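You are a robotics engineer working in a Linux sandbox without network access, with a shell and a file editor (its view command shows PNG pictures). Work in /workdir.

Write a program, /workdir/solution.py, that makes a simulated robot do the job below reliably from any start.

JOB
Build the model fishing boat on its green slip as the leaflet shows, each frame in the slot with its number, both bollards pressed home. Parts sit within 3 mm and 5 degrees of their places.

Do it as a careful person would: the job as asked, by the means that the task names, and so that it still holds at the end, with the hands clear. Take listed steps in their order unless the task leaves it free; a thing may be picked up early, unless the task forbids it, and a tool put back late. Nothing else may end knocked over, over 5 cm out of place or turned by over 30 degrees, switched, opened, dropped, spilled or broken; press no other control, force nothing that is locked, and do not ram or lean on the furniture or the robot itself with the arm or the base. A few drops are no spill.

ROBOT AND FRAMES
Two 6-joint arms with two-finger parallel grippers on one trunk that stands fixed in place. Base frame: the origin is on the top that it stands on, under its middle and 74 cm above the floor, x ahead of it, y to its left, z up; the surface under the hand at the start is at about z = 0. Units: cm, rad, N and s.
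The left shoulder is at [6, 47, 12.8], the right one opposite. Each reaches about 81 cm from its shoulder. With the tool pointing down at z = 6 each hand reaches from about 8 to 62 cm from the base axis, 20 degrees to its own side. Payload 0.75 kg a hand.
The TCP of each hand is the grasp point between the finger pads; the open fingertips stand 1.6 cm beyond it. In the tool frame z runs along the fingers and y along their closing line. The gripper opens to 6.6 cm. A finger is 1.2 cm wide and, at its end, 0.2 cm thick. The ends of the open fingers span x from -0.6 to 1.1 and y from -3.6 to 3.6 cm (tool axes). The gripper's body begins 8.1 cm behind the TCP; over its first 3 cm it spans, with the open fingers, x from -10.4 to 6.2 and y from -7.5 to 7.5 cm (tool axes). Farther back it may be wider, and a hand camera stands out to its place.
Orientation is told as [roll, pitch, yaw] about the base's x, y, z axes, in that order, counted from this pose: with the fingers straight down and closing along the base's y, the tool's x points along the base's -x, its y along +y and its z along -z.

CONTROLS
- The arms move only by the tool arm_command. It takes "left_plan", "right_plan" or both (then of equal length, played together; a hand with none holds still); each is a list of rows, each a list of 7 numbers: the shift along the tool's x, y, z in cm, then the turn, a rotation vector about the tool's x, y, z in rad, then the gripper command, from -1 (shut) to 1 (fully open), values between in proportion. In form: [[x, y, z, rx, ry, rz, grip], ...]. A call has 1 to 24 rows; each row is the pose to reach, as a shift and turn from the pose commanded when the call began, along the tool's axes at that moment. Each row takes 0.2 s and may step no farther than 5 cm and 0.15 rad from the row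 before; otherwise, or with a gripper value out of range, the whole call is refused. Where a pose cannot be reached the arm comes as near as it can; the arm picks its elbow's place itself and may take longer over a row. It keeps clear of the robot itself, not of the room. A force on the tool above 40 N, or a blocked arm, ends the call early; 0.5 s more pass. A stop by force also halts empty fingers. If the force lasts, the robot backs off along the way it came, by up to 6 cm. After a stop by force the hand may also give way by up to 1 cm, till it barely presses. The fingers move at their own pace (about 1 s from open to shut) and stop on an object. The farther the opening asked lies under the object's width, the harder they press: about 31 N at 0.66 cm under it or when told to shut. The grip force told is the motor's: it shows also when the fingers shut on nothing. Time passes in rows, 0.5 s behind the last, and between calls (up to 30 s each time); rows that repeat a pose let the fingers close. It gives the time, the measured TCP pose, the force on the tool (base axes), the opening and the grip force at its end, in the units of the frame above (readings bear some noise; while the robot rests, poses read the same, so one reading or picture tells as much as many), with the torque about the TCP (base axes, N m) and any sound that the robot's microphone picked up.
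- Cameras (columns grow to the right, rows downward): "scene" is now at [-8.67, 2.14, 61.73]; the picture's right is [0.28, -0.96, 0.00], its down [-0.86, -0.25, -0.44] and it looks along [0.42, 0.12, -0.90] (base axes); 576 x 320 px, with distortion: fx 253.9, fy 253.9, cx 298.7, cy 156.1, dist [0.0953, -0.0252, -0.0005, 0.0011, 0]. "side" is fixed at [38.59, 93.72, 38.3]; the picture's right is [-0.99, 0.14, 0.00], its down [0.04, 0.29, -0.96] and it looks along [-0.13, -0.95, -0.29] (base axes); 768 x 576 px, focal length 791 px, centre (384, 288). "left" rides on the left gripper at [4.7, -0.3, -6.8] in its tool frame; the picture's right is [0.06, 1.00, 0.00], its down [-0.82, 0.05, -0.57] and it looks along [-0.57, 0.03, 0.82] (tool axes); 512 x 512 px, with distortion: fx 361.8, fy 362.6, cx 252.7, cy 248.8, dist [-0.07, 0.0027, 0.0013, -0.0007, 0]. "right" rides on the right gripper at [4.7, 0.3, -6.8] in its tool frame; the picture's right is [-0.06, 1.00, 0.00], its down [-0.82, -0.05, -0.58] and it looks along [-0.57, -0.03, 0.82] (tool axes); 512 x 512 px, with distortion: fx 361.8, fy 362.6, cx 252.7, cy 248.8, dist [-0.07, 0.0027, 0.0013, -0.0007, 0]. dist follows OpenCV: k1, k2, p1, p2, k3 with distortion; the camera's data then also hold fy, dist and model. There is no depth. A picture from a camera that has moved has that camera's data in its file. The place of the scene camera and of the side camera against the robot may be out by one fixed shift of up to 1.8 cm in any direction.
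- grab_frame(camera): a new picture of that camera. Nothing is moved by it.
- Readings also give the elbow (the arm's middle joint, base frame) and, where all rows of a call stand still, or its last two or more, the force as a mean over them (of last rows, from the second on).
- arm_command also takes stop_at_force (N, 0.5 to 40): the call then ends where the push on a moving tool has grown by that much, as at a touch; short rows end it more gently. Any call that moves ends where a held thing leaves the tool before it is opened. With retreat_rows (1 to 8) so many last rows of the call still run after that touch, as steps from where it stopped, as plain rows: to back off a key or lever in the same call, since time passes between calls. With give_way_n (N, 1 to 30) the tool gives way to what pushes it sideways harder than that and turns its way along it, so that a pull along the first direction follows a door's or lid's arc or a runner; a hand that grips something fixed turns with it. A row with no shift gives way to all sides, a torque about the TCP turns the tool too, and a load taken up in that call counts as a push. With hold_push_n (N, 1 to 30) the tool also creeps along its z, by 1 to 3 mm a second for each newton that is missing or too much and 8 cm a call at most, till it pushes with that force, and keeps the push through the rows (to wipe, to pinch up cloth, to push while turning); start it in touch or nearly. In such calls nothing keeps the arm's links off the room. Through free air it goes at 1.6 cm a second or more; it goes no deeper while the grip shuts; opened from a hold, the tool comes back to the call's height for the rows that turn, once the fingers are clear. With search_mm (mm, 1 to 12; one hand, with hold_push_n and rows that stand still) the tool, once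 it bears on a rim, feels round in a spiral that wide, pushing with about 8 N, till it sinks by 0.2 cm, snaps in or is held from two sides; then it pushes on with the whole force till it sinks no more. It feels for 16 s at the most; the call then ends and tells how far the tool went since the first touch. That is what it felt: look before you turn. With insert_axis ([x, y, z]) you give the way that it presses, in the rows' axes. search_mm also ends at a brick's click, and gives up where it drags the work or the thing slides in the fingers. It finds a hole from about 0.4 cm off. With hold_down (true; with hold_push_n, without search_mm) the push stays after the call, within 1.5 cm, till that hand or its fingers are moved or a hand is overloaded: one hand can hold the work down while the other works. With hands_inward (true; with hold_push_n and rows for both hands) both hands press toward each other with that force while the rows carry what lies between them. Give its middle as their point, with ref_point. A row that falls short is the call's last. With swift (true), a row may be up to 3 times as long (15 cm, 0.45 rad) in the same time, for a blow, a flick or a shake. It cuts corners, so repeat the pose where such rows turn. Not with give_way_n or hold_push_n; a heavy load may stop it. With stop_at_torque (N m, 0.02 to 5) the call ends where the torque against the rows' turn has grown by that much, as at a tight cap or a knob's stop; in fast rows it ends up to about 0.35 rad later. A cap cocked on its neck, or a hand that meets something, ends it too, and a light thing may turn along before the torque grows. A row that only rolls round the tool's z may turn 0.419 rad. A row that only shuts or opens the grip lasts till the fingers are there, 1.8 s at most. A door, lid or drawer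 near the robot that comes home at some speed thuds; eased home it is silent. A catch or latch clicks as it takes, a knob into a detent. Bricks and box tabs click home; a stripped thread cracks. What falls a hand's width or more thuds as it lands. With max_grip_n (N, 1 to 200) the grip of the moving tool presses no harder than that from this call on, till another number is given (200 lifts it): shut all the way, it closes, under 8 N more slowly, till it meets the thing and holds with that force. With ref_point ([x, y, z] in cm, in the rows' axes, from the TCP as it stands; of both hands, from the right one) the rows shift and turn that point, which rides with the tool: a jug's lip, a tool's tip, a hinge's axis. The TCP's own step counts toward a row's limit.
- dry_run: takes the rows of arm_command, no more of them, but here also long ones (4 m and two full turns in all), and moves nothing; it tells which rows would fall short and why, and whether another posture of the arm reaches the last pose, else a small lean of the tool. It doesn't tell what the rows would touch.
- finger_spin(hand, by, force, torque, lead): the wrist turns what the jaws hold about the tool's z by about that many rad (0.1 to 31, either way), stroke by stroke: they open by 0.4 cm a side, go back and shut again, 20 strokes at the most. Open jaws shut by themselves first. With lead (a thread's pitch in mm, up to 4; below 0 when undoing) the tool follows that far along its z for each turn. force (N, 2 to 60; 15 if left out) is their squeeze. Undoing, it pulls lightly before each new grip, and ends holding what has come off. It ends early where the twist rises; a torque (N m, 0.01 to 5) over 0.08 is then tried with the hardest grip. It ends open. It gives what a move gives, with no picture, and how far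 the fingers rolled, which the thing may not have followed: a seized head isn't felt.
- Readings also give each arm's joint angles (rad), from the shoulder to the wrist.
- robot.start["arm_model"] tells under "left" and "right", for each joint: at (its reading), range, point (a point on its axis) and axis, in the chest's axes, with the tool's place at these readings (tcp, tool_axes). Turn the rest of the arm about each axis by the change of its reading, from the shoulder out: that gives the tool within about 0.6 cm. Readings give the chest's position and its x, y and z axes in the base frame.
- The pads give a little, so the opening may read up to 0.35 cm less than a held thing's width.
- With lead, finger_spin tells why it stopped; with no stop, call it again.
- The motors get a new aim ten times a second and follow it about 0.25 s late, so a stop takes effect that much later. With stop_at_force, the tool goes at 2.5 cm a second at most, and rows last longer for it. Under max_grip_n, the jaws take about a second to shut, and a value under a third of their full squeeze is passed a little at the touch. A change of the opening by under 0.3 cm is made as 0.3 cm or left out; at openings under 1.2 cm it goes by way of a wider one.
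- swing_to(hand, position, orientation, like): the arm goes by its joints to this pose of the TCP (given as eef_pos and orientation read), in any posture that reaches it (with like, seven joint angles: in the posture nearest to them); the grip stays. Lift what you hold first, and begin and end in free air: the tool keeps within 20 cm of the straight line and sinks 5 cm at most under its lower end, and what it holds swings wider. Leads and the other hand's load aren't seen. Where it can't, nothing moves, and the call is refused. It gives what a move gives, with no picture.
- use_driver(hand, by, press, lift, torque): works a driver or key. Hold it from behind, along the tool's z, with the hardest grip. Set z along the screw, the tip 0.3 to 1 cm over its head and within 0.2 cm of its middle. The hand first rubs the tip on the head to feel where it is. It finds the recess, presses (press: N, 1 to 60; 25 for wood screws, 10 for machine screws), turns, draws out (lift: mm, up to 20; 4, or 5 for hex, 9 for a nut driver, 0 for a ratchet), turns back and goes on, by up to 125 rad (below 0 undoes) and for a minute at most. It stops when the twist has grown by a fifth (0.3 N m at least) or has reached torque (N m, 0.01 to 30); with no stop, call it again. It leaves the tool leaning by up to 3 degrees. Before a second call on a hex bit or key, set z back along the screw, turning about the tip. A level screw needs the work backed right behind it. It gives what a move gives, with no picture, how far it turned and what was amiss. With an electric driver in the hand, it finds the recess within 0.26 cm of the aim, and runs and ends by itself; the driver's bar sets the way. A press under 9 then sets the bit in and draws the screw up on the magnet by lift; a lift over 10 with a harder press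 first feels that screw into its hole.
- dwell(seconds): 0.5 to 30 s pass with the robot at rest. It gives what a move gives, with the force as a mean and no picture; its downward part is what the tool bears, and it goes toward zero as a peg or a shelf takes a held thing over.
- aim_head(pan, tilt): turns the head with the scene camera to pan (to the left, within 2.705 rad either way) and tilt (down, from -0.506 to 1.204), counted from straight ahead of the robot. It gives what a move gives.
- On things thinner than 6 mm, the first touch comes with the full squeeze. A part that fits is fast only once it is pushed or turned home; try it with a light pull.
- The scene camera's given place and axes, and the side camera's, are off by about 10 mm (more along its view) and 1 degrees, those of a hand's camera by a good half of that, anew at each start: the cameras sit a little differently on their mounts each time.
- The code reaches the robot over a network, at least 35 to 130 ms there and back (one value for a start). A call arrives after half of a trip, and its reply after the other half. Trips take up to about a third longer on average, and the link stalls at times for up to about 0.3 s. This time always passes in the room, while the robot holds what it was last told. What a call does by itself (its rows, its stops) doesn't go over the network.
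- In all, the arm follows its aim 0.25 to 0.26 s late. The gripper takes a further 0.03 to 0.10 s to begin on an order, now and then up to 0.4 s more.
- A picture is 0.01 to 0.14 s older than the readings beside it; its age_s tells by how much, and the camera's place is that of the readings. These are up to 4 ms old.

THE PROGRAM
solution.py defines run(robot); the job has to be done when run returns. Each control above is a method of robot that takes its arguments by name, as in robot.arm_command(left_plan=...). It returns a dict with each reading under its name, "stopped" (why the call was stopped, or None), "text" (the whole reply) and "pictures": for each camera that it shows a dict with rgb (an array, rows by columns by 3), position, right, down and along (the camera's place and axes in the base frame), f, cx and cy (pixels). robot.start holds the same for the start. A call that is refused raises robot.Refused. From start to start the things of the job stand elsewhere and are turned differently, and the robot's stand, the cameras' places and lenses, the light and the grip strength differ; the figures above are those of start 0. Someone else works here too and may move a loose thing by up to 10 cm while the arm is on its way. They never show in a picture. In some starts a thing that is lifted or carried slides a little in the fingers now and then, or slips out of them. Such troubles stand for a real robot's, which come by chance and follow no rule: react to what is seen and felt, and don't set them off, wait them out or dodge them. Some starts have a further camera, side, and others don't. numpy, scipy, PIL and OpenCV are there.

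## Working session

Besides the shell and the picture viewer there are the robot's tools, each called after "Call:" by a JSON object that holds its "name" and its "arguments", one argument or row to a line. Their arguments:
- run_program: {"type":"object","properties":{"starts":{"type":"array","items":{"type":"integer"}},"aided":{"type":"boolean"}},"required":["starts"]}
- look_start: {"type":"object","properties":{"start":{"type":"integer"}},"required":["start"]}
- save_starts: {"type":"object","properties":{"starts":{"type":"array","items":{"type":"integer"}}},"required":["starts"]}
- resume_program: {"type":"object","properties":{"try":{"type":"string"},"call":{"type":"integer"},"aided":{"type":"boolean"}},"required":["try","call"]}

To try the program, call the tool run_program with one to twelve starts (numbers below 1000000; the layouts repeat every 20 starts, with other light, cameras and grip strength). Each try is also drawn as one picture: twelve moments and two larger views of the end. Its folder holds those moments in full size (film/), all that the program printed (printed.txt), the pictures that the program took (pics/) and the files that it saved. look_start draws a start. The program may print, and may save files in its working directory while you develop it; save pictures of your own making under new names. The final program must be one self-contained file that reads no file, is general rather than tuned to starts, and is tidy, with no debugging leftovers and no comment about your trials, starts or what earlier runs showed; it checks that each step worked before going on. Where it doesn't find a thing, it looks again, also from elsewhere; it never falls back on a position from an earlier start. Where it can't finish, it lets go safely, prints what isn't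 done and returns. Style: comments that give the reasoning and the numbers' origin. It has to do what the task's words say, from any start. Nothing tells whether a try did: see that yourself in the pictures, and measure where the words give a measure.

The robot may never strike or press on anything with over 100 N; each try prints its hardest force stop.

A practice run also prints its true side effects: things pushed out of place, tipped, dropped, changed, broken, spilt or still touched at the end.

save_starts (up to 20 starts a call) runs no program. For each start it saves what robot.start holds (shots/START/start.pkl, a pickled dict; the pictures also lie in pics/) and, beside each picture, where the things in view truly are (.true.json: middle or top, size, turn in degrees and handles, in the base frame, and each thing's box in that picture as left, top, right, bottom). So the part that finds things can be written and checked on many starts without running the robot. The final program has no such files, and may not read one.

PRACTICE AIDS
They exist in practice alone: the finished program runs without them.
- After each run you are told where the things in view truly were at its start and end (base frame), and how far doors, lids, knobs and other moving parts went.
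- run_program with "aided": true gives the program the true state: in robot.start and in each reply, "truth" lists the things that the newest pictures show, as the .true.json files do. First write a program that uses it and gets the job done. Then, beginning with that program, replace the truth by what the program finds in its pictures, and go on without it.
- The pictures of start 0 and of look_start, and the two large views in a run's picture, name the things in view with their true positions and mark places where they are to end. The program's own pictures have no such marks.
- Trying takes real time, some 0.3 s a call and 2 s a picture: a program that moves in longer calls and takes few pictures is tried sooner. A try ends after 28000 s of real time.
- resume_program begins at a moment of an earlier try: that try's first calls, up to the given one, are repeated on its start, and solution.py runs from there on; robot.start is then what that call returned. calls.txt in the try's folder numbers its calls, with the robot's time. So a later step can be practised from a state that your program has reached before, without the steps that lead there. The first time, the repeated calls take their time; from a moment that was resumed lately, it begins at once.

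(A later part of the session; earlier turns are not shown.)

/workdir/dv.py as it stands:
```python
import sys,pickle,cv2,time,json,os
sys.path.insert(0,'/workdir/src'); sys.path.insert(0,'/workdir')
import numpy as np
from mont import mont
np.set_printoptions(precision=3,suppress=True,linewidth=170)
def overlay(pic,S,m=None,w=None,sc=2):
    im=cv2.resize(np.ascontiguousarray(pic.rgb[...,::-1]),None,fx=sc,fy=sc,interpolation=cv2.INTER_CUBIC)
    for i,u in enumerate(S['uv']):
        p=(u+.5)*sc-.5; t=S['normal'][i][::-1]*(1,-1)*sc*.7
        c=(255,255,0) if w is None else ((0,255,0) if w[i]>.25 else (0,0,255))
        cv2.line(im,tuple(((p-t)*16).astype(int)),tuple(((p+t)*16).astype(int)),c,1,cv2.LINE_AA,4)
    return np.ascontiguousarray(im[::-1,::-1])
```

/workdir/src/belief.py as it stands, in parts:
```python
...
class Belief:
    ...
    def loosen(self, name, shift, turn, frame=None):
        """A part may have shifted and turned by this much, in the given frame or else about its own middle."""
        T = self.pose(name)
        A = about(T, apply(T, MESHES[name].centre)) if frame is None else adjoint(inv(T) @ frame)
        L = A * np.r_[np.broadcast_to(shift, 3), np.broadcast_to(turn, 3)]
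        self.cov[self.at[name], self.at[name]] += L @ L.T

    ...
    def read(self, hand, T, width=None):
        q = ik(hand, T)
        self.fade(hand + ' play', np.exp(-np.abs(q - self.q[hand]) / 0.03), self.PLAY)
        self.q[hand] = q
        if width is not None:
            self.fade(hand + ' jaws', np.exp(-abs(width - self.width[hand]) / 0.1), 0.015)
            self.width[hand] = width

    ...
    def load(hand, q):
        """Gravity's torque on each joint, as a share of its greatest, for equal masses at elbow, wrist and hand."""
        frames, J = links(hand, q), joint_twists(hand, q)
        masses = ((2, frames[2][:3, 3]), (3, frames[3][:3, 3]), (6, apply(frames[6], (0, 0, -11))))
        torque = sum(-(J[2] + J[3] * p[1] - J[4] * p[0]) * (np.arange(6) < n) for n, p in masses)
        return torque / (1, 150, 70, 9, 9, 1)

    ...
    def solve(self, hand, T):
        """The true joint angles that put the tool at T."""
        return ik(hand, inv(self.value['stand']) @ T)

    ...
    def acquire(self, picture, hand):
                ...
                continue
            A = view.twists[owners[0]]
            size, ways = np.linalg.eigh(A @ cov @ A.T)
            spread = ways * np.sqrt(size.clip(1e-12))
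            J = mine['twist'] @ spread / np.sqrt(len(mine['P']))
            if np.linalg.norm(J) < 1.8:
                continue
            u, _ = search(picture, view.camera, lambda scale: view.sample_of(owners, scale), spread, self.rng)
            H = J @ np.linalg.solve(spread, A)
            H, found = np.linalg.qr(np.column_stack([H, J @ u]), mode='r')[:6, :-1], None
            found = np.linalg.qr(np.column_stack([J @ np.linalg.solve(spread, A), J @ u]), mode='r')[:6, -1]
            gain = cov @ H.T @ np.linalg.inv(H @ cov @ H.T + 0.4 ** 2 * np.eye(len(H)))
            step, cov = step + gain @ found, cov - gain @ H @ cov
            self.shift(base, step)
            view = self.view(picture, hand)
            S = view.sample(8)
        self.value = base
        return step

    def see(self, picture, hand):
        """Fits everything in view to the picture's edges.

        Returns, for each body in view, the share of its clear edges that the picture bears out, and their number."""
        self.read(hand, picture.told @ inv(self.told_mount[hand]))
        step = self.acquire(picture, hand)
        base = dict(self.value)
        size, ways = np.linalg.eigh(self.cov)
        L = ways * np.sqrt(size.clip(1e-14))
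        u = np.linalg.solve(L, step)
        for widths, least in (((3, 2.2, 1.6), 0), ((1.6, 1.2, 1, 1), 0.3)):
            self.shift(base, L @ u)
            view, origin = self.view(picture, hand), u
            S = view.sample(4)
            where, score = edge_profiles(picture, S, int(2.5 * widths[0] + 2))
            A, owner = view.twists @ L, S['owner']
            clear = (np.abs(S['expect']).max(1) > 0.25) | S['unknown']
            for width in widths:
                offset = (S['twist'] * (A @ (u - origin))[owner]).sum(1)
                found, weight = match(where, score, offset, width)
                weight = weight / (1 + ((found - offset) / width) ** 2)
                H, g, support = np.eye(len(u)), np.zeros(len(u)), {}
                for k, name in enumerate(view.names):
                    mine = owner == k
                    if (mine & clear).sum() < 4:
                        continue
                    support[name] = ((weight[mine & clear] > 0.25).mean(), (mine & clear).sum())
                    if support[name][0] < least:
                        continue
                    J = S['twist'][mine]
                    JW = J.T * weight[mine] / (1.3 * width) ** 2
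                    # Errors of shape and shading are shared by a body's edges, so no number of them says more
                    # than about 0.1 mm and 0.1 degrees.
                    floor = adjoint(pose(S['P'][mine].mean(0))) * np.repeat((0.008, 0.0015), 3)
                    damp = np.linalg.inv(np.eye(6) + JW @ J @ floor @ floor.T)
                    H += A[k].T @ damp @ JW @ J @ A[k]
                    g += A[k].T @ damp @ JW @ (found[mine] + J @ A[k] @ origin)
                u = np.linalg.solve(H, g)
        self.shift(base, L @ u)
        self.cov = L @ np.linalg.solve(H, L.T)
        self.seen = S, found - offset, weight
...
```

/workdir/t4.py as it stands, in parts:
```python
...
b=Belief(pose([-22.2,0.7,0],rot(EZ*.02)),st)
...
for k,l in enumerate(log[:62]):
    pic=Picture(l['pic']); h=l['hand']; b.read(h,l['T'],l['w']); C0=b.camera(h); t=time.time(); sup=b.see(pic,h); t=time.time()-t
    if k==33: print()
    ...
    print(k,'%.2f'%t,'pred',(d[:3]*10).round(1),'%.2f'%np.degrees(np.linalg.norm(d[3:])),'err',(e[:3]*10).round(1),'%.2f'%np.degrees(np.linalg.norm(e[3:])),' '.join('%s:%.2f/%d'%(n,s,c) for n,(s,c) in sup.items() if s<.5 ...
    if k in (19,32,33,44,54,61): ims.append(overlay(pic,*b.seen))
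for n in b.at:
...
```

View /workdir/v/a.png

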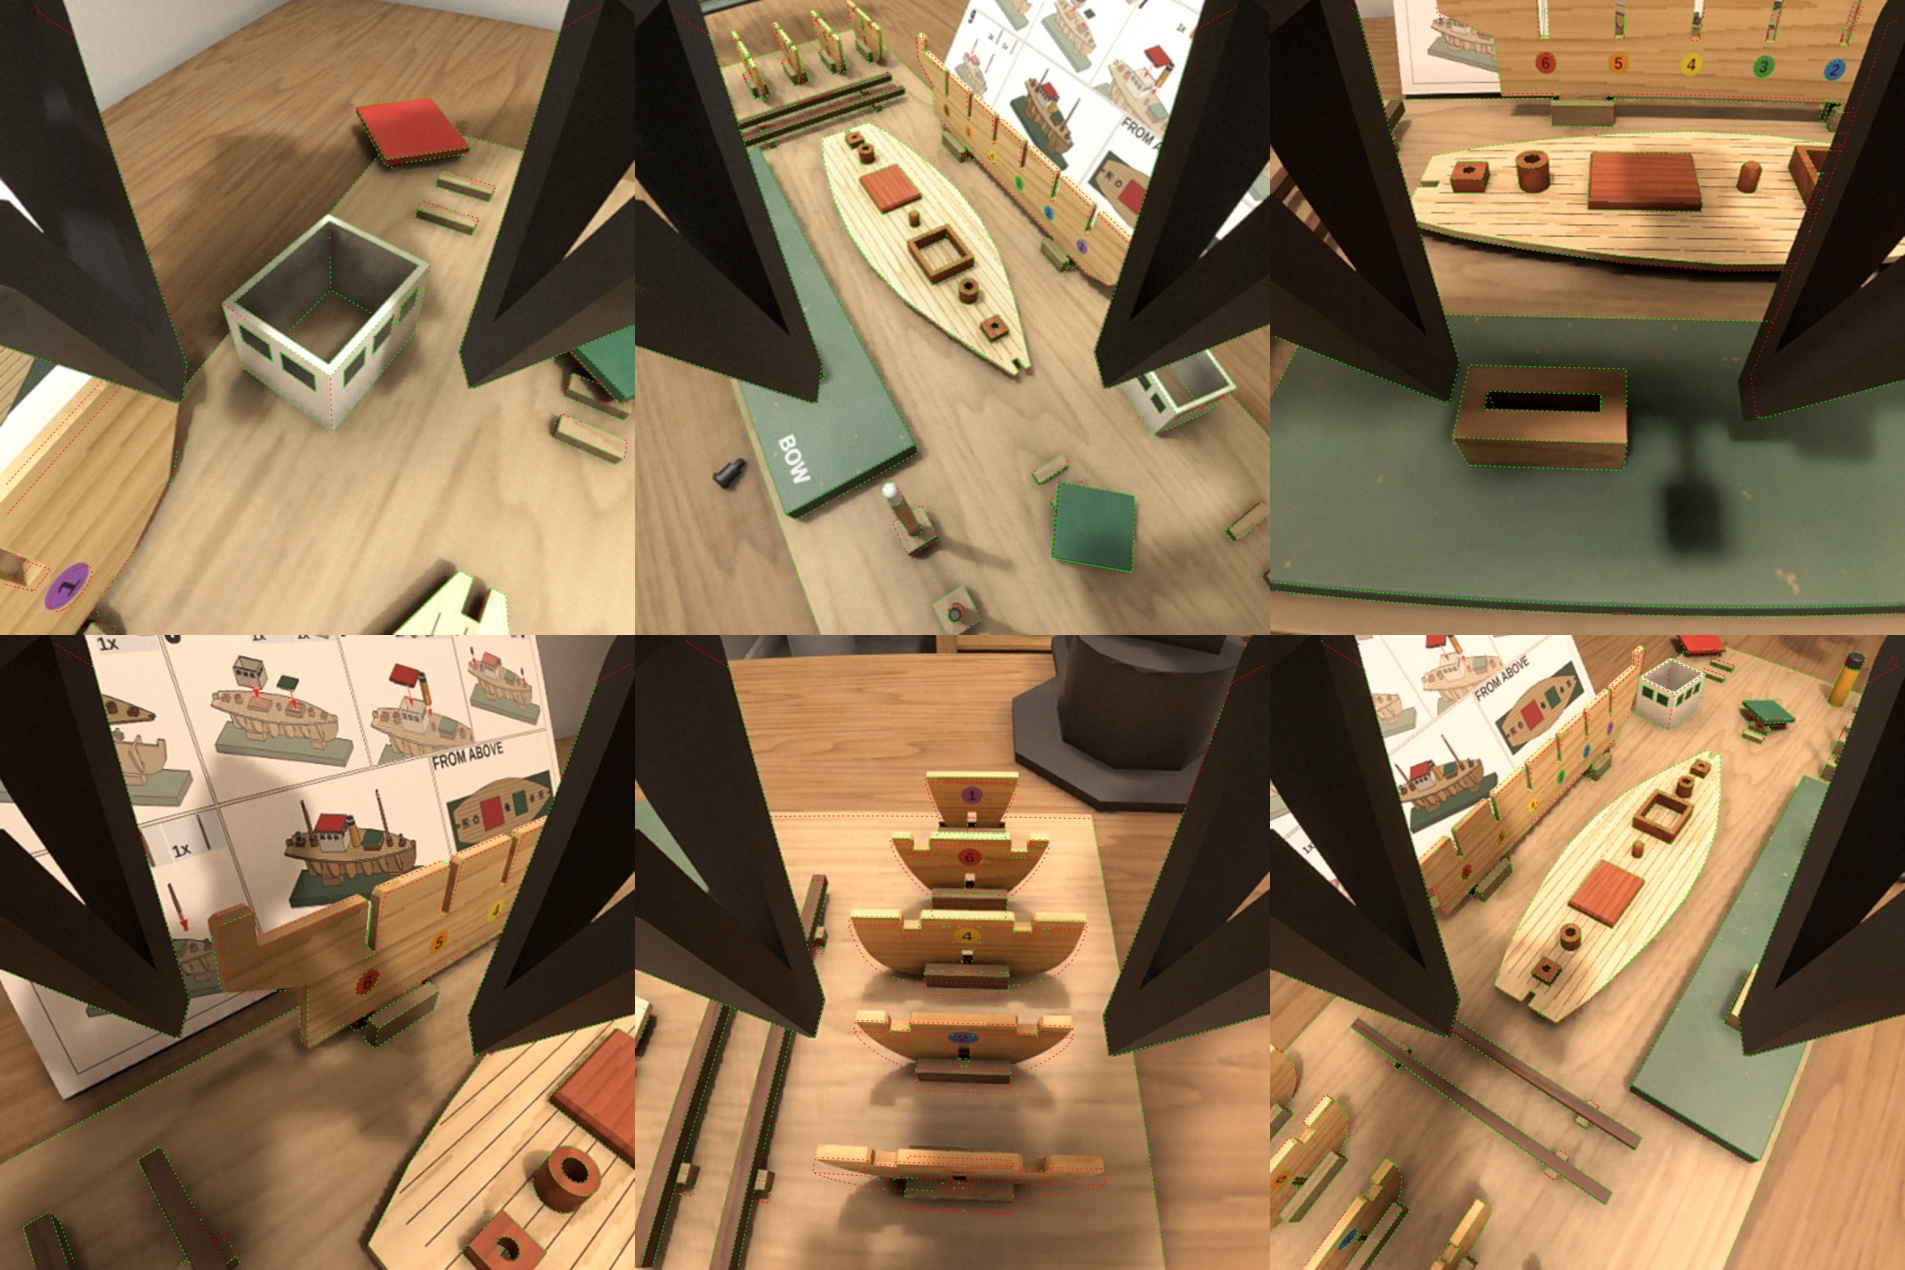

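```bash
cd /workdir && python3 - <<'EOF'
s=open('src/belief.py').read()
s=s.replace('''    def see(self, picture, hand):
        """Fits everything in view to the picture's edges.

        Returns, for each body in view, the share of its clear edges that the picture bears out, and their number."""
        self.read(hand, picture.told @ inv(self.told_mount[hand]))
        step''','''    def see(self, picture, hand):
        """Takes a picture in. What it does not bear out is loosened and fitted again, and the better fit is kept."""
        self.read(hand, picture.told @ inv(self.told_mount[hand]))
        for name in self.holder:
            self.loosen(name, 0.003, 0.0007)
        prior = dict(self.value), self.cov.copy()
        support = self.fit(picture, hand)
        for scale in (1, 2.5):
            poor = [name for name, (share, count) in support.items() if share < 0.6 and count >= 15]
            if not poor:
                break
            best = self.value, self.cov, self.seen
            self.value, self.cov = dict(prior[0]), prior[1].copy()
            for name in poor:
                arm = next((h for h in HANDS if name.startswith(h)), hand)
                if name in self.holder:
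                    self.loosen(name, *scale * np.array((0.2, 0.06) if self.holder[name] else (0.1, 0.025)))
                elif name == 'board' or arm != hand:
                    k = self.at[arm + ' play']
                    self.cov[k, k] += np.diag((2 * scale * self.PLAY) ** 2)
            again = self.fit(picture, hand)
            gain = sum((again[name][0] - share) * count for name, (share, count) in support.items() if name in again)
            if gain > 0.1 * min(support[name][1] for name in poor) + 4:
                support = again
            else:
                self.value, self.cov, self.seen = best
        return support

    def fit(self, picture, hand):
        """Fits everything in view to the picture's edges.

        Returns, for each body in view, the share of its clear edges that the picture bears out, and their number."""
        step''')
s=s.replace('''            H = J @ np.linalg.solve(spread, A)
            H, found = np.linalg.qr(np.column_stack([H, J @ u]), mode='r')[:6, :-1], None
            found = np.linalg.qr(np.column_stack([J @ np.linalg.solve(spread, A), J @ u]), mode='r')[:6, -1]
''','''            J = np.linalg.qr(J, mode='r')
            H, found = J @ np.linalg.solve(spread, A), J @ u
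''')
open('src/belief.py','w').write(s)
s=open('t4.py').read()
s=s.replace("b.read(h,l['T'],l['w']);","b.read(h,pic.told@inv(b.told_mount[h]),l['w']);").replace("    if k in (19,","    if k>50 and k<57: print('   ',b.value[h+' play'].round(4),b.load(h,b.q[h]),b.q[h])\n    if k in (19,")
open('t4.py','w').write(s)
EOF
python3 t4.py
```

```text
0 0.48 pred [ -3.5 -12.2 -21. ] 2.52 err [ 0.  -0.1 -0. ] 0.05 
1 0.15 pred [-1.1 -0.7 -0.7] 0.33 err [ 0.  -0.1 -0.1] 0.03 
2 0.10 pred [ 0.3  1.5 -1.1] 0.14 err [-0.   0.   0.1] 0.05 
3 0.84 pred [ 0.4  0.3 -0.7] 0.02 err [-0.2 -0.2  0.1] 0.09 frame 4:0.54/46
4 0.11 pred [-0.6 -0.2 -0.3] 0.01 err [ 0.3 -0.1  0.1] 0.08 
5 0.09 pred [ 0.2 -0.8 -0.1] 0.04 err [ 0.1  0.1 -0.1] 0.06 
6 0.14 pred [ 0.3 -0.6 -0.3] 0.05 err [-0.1 -0.1  0.3] 0.06 
7 0.33 pred [-0.9 -0.1 -0.1] 0.12 err [0.3 0.  0. ] 0.10 
8 0.12 pred [-0.2 -0.3 -0. ] 0.05 err [-0.   0.1  0.2] 0.09 
9 0.16 pred [ 0.4 -0.1 -0.2] 0.04 err [-0.2  0.1  0.1] 0.19 
10 0.71 pred [-0.6 -0.3 -0.1] 0.04 err [0.2 0.  0. ] 0.09 
11 0.20 pred [ 0.1 -0.2 -0.2] 0.03 err [0.1 0.  0.1] 0.06 
12 0.12 pred [ 0.4 -0.8 -0.2] 0.09 err [0.  0.1 0.4] 0.12 
13 0.12 pred [ 0.  -0.6  0.2] 0.06 err [-0.   0.   0.4] 0.12 
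14 0.14 pred [-0.  -0.2 -0. ] 0.04 err [0.2 0.1 0.2] 0.08 
15 0.15 pred [ 0.2 -0.3 -0.2] 0.06 err [-0.2  0.3  0.4] 0.14 
16 0.16 pred [ 0.4 -0.3 -0. ] 0.06 err [ 0.2  0.1 -0. ] 0.07 
17 0.85 pred [-0.9  0.3 -0.1] 0.10 err [0.3 0.2 0. ] 0.23 
18 0.18 pred [ 0.   0.4 -0.3] 0.17 err [ 0.4 -0.1 -0.3] 0.30 
19 0.41 pred [ 0.3 -1.1 -0.9] 0.16 err [ 0.3  0.1 -0.4] 0.21 
20 0.47 pred [-0.8 -0.4 -0.8] 0.14 err [ 0.   0.4 -0.5] 0.25 
21 0.07 pred [ 0.5 -0.8 -0.6] 0.10 err [-0.1  0.2  0.1] 0.29 
22 0.26 pred [-0.6 -0.1 -0.3] 0.09 err [-0.1 -0.1 -0. ] 0.09 
23 0.21 pred [ 0.2 -0.3 -0.6] 0.04 err [-0.   0.1 -0.1] 0.05 
24 0.06 pred [ 0.2 -0.6 -0.3] 0.09 err [-0.3 -0.   0. ] 0.16 
25 0.09 pred [-0.1 -0.5  0. ] 0.12 err [-0.1 -0.1  0.1] 0.07 
26 0.61 pred [-0.2 -0.  -0. ] 0.07 err [ 0.2 -0.1 -0.1] 0.10 
27 0.29 pred [ 0.4 -0.2 -0.2] 0.08 err [-0.1 -0.  -0.1] 0.09 
28 0.13 pred [ 0.3 -0.1  0.1] 0.08 err [ 0.   0.1 -0.2] 0.07 
29 0.12 pred [-0.4  0.   0.2] 0.05 err [ 0.  -0.1  0.1] 0.10 
30 0.08 pred [ 0.2 -0.1 -0.5] 0.06 err [-0.8 -0.3 -0. ] 0.20 
31 0.14 pred [-0.1 -0.   0.1] 0.05 err [ 0.2 -0.1 -0.3] 0.06 
32 0.48 pred [-0.3 -0.1 -0.2] 0.03 err [ 0.1  0.  -0.1] 0.04 short mast:0.50/18

33 0.36 pred [10.5  7.4 -3.2] 3.04 err [-0.  -0.1 -0.1] 0.10 
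34 0.14 pred [ 2.2 -0.9 -0.8] 0.42 err [-0.6 -0.6  1.3] 0.44 
35 0.10 pred [-0.2  0.1 -0.5] 0.26 err [-0.   0.  -0.1] 0.09 
36 0.21 pred [ 0.4  0.1 -0.8] 0.11 err [-0.3 -0.2 -0.1] 0.15 
37 0.13 pred [-0.6 -0.8  0.1] 0.02 err [ 0.2  0.5 -0.5] 0.25 
38 0.10 pred [ 1.4 -1.3 -0.4] 0.12 err [-0.2  0.1 -0.3] 0.13 
39 0.13 pred [ 0.2 -0.5  0.8] 0.07 err [ 0.2  0.4 -0.2] 0.24 
40 0.16 pred [-0.7 -0.6 -0.2] 0.06 err [-0.   0.5 -0.4] 0.12 
41 0.67 pred [ 0.5 -0.4  0.4] 0.04 err [-0.   0.  -0.4] 0.09 
42 0.13 pred [-1.2 -1.1 -0.1] 0.13 err [-0.   0.7 -0.1] 0.29 
43 0.11 pred [-0.2 -0.8 -0.3] 0.11 err [-0.   0.5 -0.3] 0.15 
44 0.12 pred [-0.1 -0.2 -0.1] 0.05 err [ 0.5  0.3 -0.4] 0.15 
45 0.14 pred [-0.6 -0.4 -0.3] 0.10 err [-0.1  0.4 -0.1] 0.08 
46 0.19 pred [-0.3  1.2 -0.8] 0.10 err [ 0.2 -0.1  0.2] 0.08 
47 0.37 pred [0.1 0.6 0.7] 0.11 err [ 0.1 -0.2  0. ] 0.08 
48 0.17 pred [-0.3  0.4  0.4] 0.04 err [ 0.2 -0.2  0. ] 0.14 
49 0.15 pred [-0.3  0.1  0.4] 0.03 err [ 0.2 -0.1 -0.1] 0.12 
50 0.11 pred [-0.3 -0.1  0.4] 0.05 err [ 0.3 -0.1 -0.1] 0.16 
51 0.10 pred [-0.5 -0.   0.6] 0.06 err [ 0.2 -0.  -0.2] 0.13 
    [ 0.001  0.002 -0.001  0.    -0.002 -0.   ] [0.    0.561 0.793 0.022 0.092 0.   ] [ 0.377  0.121  1.875 -0.027  1.054  0.328]
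52 0.17 pred [ 2.  -0.4 -0.8] 0.16 err [-0.7 -0.1 -0.1] 0.31 
    [-0.005  0.002 -0.002 -0.003 -0.    -0.002] [ 0.     0.217  0.807 -0.079  0.066  0.   ] [ 0.3   -0.461  2.405  0.095  1.129 -1.016]
53 0.16 pred [ 1.3 -0.  -0.1] 0.12 err [-0.4 -0.1 -0.3] 0.22 
    [-0.002  0.002 -0.002 -0.002 -0.001 -0.001] [ 0.     0.471  0.8   -0.081  0.049  0.   ] [ 0.185 -0.037  1.996  0.098  1.132 -1.141]
54 0.22 pred [-0.  -2.3 -2.3] 0.39 err [-0.5  0.6  0.1] 0.27 
    [-0.003  0.005 -0.007 -0.002 -0.004 -0.001] [0.    0.489 0.832 0.023 0.085 0.   ] [ 0.404 -0.032  1.893 -0.025  1.195 -2.78 ]
55 0.09 pred [ 0.2  0.9 -0.3] 0.26 err [ 0.2 -0.7 -0.1] 0.22 
    [-0.001 -0.    -0.002 -0.001 -0.001 -0.001] [ 0.     0.584  0.755 -0.051 -0.527  0.   ] [0.43  0.19  1.664 0.055 1.844 0.017]
56 0.21 pred [-0.4 -0.3 -0.2] 0.09 err [ 0.1  0.  -0.2] 0.02 
    [ 0.001 -0.     0.     0.001 -0.001  0.   ] [0.    0.448 0.754 0.    0.016 0.   ] [ 0.892 -0.04   2.111 -0.     1.054  0.837]
57 0.15 pred [ 0.2 -0.3 -0.2] 0.04 err [ 0.2  0.1 -0.2] 0.12 
58 0.12 pred [ 1.1 -0.6 -0.7] 0.27 err [-0.4  0.  -0.1] 0.17 
59 0.09 pred [-0.1  0.  -0.7] 0.13 err [ 0.4 -0.1 -0.1] 0.10 
60 0.53 pred [ 1.  -0.2 -0.4] 0.20 err [-0.6 -0.2 -0.2] 0.16 tall mast:0.31/16
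61 0.54 pred [ 0.3 -0.2 -0.5] 0.07 err [-0.4 -0.1 -0.3] 0.12 tall mast:0.41/27 frame 3:0.53/19
stand [-23.157   0.054   0.025  -0.      0.001  -0.013] [0.025 0.02  0.034 0.    0.001 0.   ]
left mount [ 4.947 -0.161 -7.605 -0.493 -0.462  1.454] [0.009 0.004 0.007 0.    0.001 0.   ]
left offset [-0.025 -0.005 -0.001  0.023  0.03   0.009] [0.001 0.002 0.006 0.001 0.001 0.001]
left sag [ 0.     0.001  0.003  0.007 -0.005 -0.   ] [0.    0.002 0.007 0.005 0.002 0.   ]
left play [-0.001 -0.001 -0.    -0.001  0.001  0.   ] [0.001 0.001 0.001 0.001 0.001 0.001]
left jaws [0.031 0.016] [0.009 0.009]
right mount [ 5.245  0.516 -7.676 -0.453 -0.501  1.572] [0.009 0.003 0.006 0.    0.    0.   ]
right offset [ 0.004 -0.005  0.005  0.025 -0.037 -0.008] [0.001 0.001 0.005 0.001 0.001 0.001]
right sag [-0.     0.002 -0.002 -0.    -0.003 -0.   ] [0.    0.002 0.006 0.004 0.002 0.   ]
right play [-0.    -0.    -0.    -0.001  0.001 -0.001] [0.001 0.001 0.001 0.001 0.001 0.001]
right jaws [-0.025 -0.035] [0.008 0.008]
```

```bash
cd /workdir && ls -la . src runs v | head -120 && cat src/kin.py
```

```text
.:
total 120
drwxr-xr-x  9 agent agent 4096 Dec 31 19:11 .
drwxr-xr-x 22 root  root  4096 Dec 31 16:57 ..
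-rw-r--r--  1 agent agent 1390 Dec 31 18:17 base0.py
-rw-r--r--  1 agent agent 1750 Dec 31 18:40 batch.py
-rw-r--r--  1 agent agent 2024 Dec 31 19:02 dfit.py
-rw-r--r--  1 agent agent 2470 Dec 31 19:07 dims.json
-rw-r--r--  1 agent agent  551 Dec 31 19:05 dshow.py
-rw-r--r--  1 agent agent  667 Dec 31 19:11 dv.py
-rw-r--r--  1 agent agent  792 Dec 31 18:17 e1.py
-rw-r--r--  1 agent agent 2252 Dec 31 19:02 ffit.py
-rw-r--r--  1 agent agent 3884 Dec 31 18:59 fit.py
-rw-r--r--  1 agent agent  904 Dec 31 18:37 hys.py
-rw-r--r--  1 agent agent 1578 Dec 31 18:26 kfit.py
-rw-r--r--  1 agent agent  634 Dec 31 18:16 mont.py
drwxr-xr-x  2 agent agent 4096 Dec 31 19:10 old
-rw-r--r--  1 agent agent 1162 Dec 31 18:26 ortho.py
drwxr-xr-x  2 agent agent 4096 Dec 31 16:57 pics
drwxr-xr-x  9 agent agent 4096 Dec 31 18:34 runs
-rw-r--r--  1 agent agent 2417 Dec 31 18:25 sfm.py
-rw-r--r--  1 agent agent 1835 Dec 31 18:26 sfm2.py
drwxr-xr-x 22 agent agent 4096 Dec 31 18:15 shots
-rw-r--r--  1 agent agent  388 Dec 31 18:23 show.py
-rw-r--r--  1 agent agent  887 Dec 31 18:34 solution.py
drwxr-xr-x  3 agent agent 4096 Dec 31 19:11 src
drwxr-xr-x  3 agent agent 4096 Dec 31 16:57 start0
-rw-r--r--  1 agent agent  433 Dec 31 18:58 t1.py
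-rw-r--r--  1 agent agent 1026 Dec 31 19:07 t2.py
-rw-r--r--  1 agent agent 1078 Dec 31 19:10 t3.py
-rw-r--r--  1 agent agent 1380 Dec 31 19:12 t4.py
drwxr-xr-x  2 agent agent 4096 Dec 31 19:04 v

runs:
total 36
drwxr-xr-x 9 agent agent 4096 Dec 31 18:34 .
drwxr-xr-x 9 agent agent 4096 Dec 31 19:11 ..
drwxr-xr-x 4 agent agent 4096 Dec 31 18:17 002_start0
drwxr-xr-x 4 agent agent 4096 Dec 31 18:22 003_start5
drwxr-xr-x 4 agent agent 4096 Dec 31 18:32 004_start5
drwxr-xr-x 4 agent agent 4096 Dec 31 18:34 005_start26
drwxr-xr-x 4 agent agent 4096 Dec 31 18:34 005_start5
drwxr-xr-x 4 agent agent 4096 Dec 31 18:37 006_start26
drwxr-xr-x 4 agent agent 4096 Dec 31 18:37 006_start5

src:
total 72
drwxr-xr-x 3 agent agent  4096 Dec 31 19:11 .
drwxr-xr-x 9 agent agent  4096 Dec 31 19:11 ..
drwxr-xr-x 2 agent agent  4096 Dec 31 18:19 __pycache__
-rw-r--r-- 1 agent agent 13826 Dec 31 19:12 belief.py
-rw-r--r-- 1 agent agent  2823 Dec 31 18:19 dev.py
-rw-r--r-- 1 agent agent  4263 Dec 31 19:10 kin.py
-rw-r--r-- 1 agent agent  8436 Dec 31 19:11 kit.py
-rw-r--r-- 1 agent agent  5029 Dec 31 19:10 mesh.py
-rw-r--r-- 1 agent agent 11466 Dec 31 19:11 sight.py

v:
total 46876
drwxr-xr-x 2 agent agent     4096 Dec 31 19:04 .
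drwxr-xr-x 9 agent agent     4096 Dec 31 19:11 ..
-rw-r--r-- 1 agent agent    10362 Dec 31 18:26 C.pkl
-rw-r--r-- 1 agent agent    10362 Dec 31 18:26 C2.pkl
-rw-r--r-- 1 agent agent    10362 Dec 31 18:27 C3.pkl
-rw-r--r-- 1 agent agent    10362 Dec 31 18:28 C4.pkl
-rw-r--r-- 1 agent agent  3373673 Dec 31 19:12 a.png
-rw-r--r-- 1 agent agent  2130833 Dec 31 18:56 b.png
-rw-r--r-- 1 agent agent  3581825 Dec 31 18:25 c.png
-rw-r--r-- 1 agent agent    15779 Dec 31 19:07 dfit.pkl
-rw-r--r-- 1 agent agent     5607 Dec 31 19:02 ffit.pkl
-rw-r--r-- 1 agent agent 38824538 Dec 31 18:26 match.pkl
import numpy as np
from scipy.spatial.transform import Rotation as Rot

# ---- Geometry ----

EX, EY, EZ = np.eye(3)


def unit(v):
    v = np.asarray(v, float)
    return v / np.linalg.norm(v)


def skew(v):
    return np.array([[0, -v[2], v[1]], [v[2], 0, -v[0]], [-v[1], v[0], 0]])


def rot(w):
    angle = np.linalg.norm(w)
    if angle < 1e-12:
        return np.eye(3)
    K = skew(w) / angle
    return np.eye(3) + np.sin(angle) * K + (1 - np.cos(angle)) * K @ K


def rotvec(T):
    return Rot.from_matrix(T[..., :3, :3]).as_rotvec()


def pose(p=(0, 0, 0), R=None):
    T = np.eye(4)
    T[:3, 3] = p
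    if R is not None:
        T[:3, :3] = R
    return T


def inv(T):
    return pose(-T[:3, :3].T @ T[:3, 3], T[:3, :3].T)


def apply(T, P):
    return np.asarray(P, float) @ T[:3, :3].T + T[:3, 3]


def axes(z, y):
    """The rotation with this z axis whose y axis is nearest to y."""
    z = unit(z)
    y = unit(np.asarray(y, float) - z * np.dot(y, z))
    return np.column_stack([np.cross(y, z), y, z])


def nudge(step):
    return pose(step[:3], rot(step[3:]))


def difference(A, B):
    """The shift and turn, in A's axes, that lead from pose A to pose B."""
    D = inv(A) @ B
    return np.r_[D[:3, 3], rotvec(D)]


def adjoint(T):
    """Maps a small shift and turn in T's axes to the same motion about the origin."""
    A = np.zeros((6, 6))
    A[:3, :3] = A[3:, 3:] = T[:3, :3]
    A[:3, 3:] = skew(T[:3, 3]) @ T[:3, :3]
    return A


# ---- The arms' kinematics ----
# Lengths and joint ranges are those of robot.start["arm_model"]. The upper arm is cranked by CRANK rad.

UPPER_ARM, CRANK, FOREARM, HAND = 30.594, 0.1974, 30.0, 19.97
HANDS = ('left', 'right')
SHOULDER = {'left': np.array([6, 47, 12.8]), 'right': np.array([6, -47, 12.8])}
SENSE = {'left': -1.0, 'right': 1.0}
LOWEST = np.array([-3.05, -1.81, 0.035, -3.05, 0.2, -3.05])
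HIGHEST = np.array([3.05, 1.22, 3.0, 3.05, 2.15, 3.05])


def other(hand):
    return HANDS[hand == 'left']


def links(hand, q):
    """The frame of each of the six joints and of the tool, for one or many rows of joint angles."""
    q = np.asarray(q, float)
    s = SENSE[hand]
    angles = q * (s, 1, 1, s, 1, s) + (0, CRANK, -CRANK, 0, 0, 0)
    T = pose(SHOULDER[hand])
    frames = []
    for k, length in enumerate((0, 0, UPPER_ARM, FOREARM, 0, 0)):
        i, j = (0, 1) if k in (0, 3, 5) else (2, 0)
        step = np.broadcast_to(pose((0, 0, length)), q.shape[:-1] + (4, 4)).copy()
        step[..., i, i] = step[..., j, j] = np.cos(angles[..., k])
        step[..., j, i] = np.sin(angles[..., k])
        step[..., i, j] = -step[..., j, i]
        T = T @ step
        frames.append(T)
    return frames + [T @ pose((0, 0, HAND))]


def fk(hand, q):
    return links(hand, q)[-1]


def joint_twists(hand, q):
    """The tool's motion about the base's origin for a radian of each joint, as columns."""
    frames = np.array(links(hand, q)[:6])
    about = np.array([T[:3, 2] * SENSE[hand] if k in (0, 3, 5) else T[:3, 1] for k, T in enumerate(frames)])
    return np.vstack([np.cross(frames[:, :3, 3], about).T, about.T])


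def ik(hand, T):
    """Joint angles (elbow up, wrist bent forward) that bring the tool to T, or as near as the arm stretches."""
    s = SENSE[hand]
    w = T[:3, 3] - T[:3, 2] * HAND - SHOULDER[hand]
    d = np.clip(np.linalg.norm(w), 1, UPPER_ARM + FOREARM - 1e-6)
    bearing, lean = np.arctan2(w[1], w[0]), np.arctan2(np.hypot(w[0], w[1]), w[2])
    a = np.arccos((UPPER_ARM ** 2 + d * d - FOREARM ** 2) / (2 * UPPER_ARM * d))
    b = np.arccos((FOREARM ** 2 + d * d - UPPER_ARM ** 2) / (2 * FOREARM * d))
    M = (rot(EZ * bearing) @ rot(EY * (lean + b))).T @ T[:3, :3]
    return np.array([s * bearing, lean - a - CRANK, a + b + CRANK, s * np.arctan2(M[1, 2], M[0, 2]),
                     np.arccos(np.clip(M[2, 2], -1, 1)), s * np.arctan2(M[2, 1], -M[2, 0])])


def slack(q):
    """How far (rad) the joints are from their stops, from a straight elbow and from a straight wrist."""
    return np.minimum(np.minimum(q - LOWEST, HIGHEST - q).min(-1), q[..., 2] - CRANK - 0.15)


def read_pose(reply, hand):
    R = Rot.from_euler('xyz', reply[hand + '_orientation']).as_matrix()
    return pose(reply[hand + '_eef_pos'], R @ np.diag([-1.0, 1.0, -1.0]))
```

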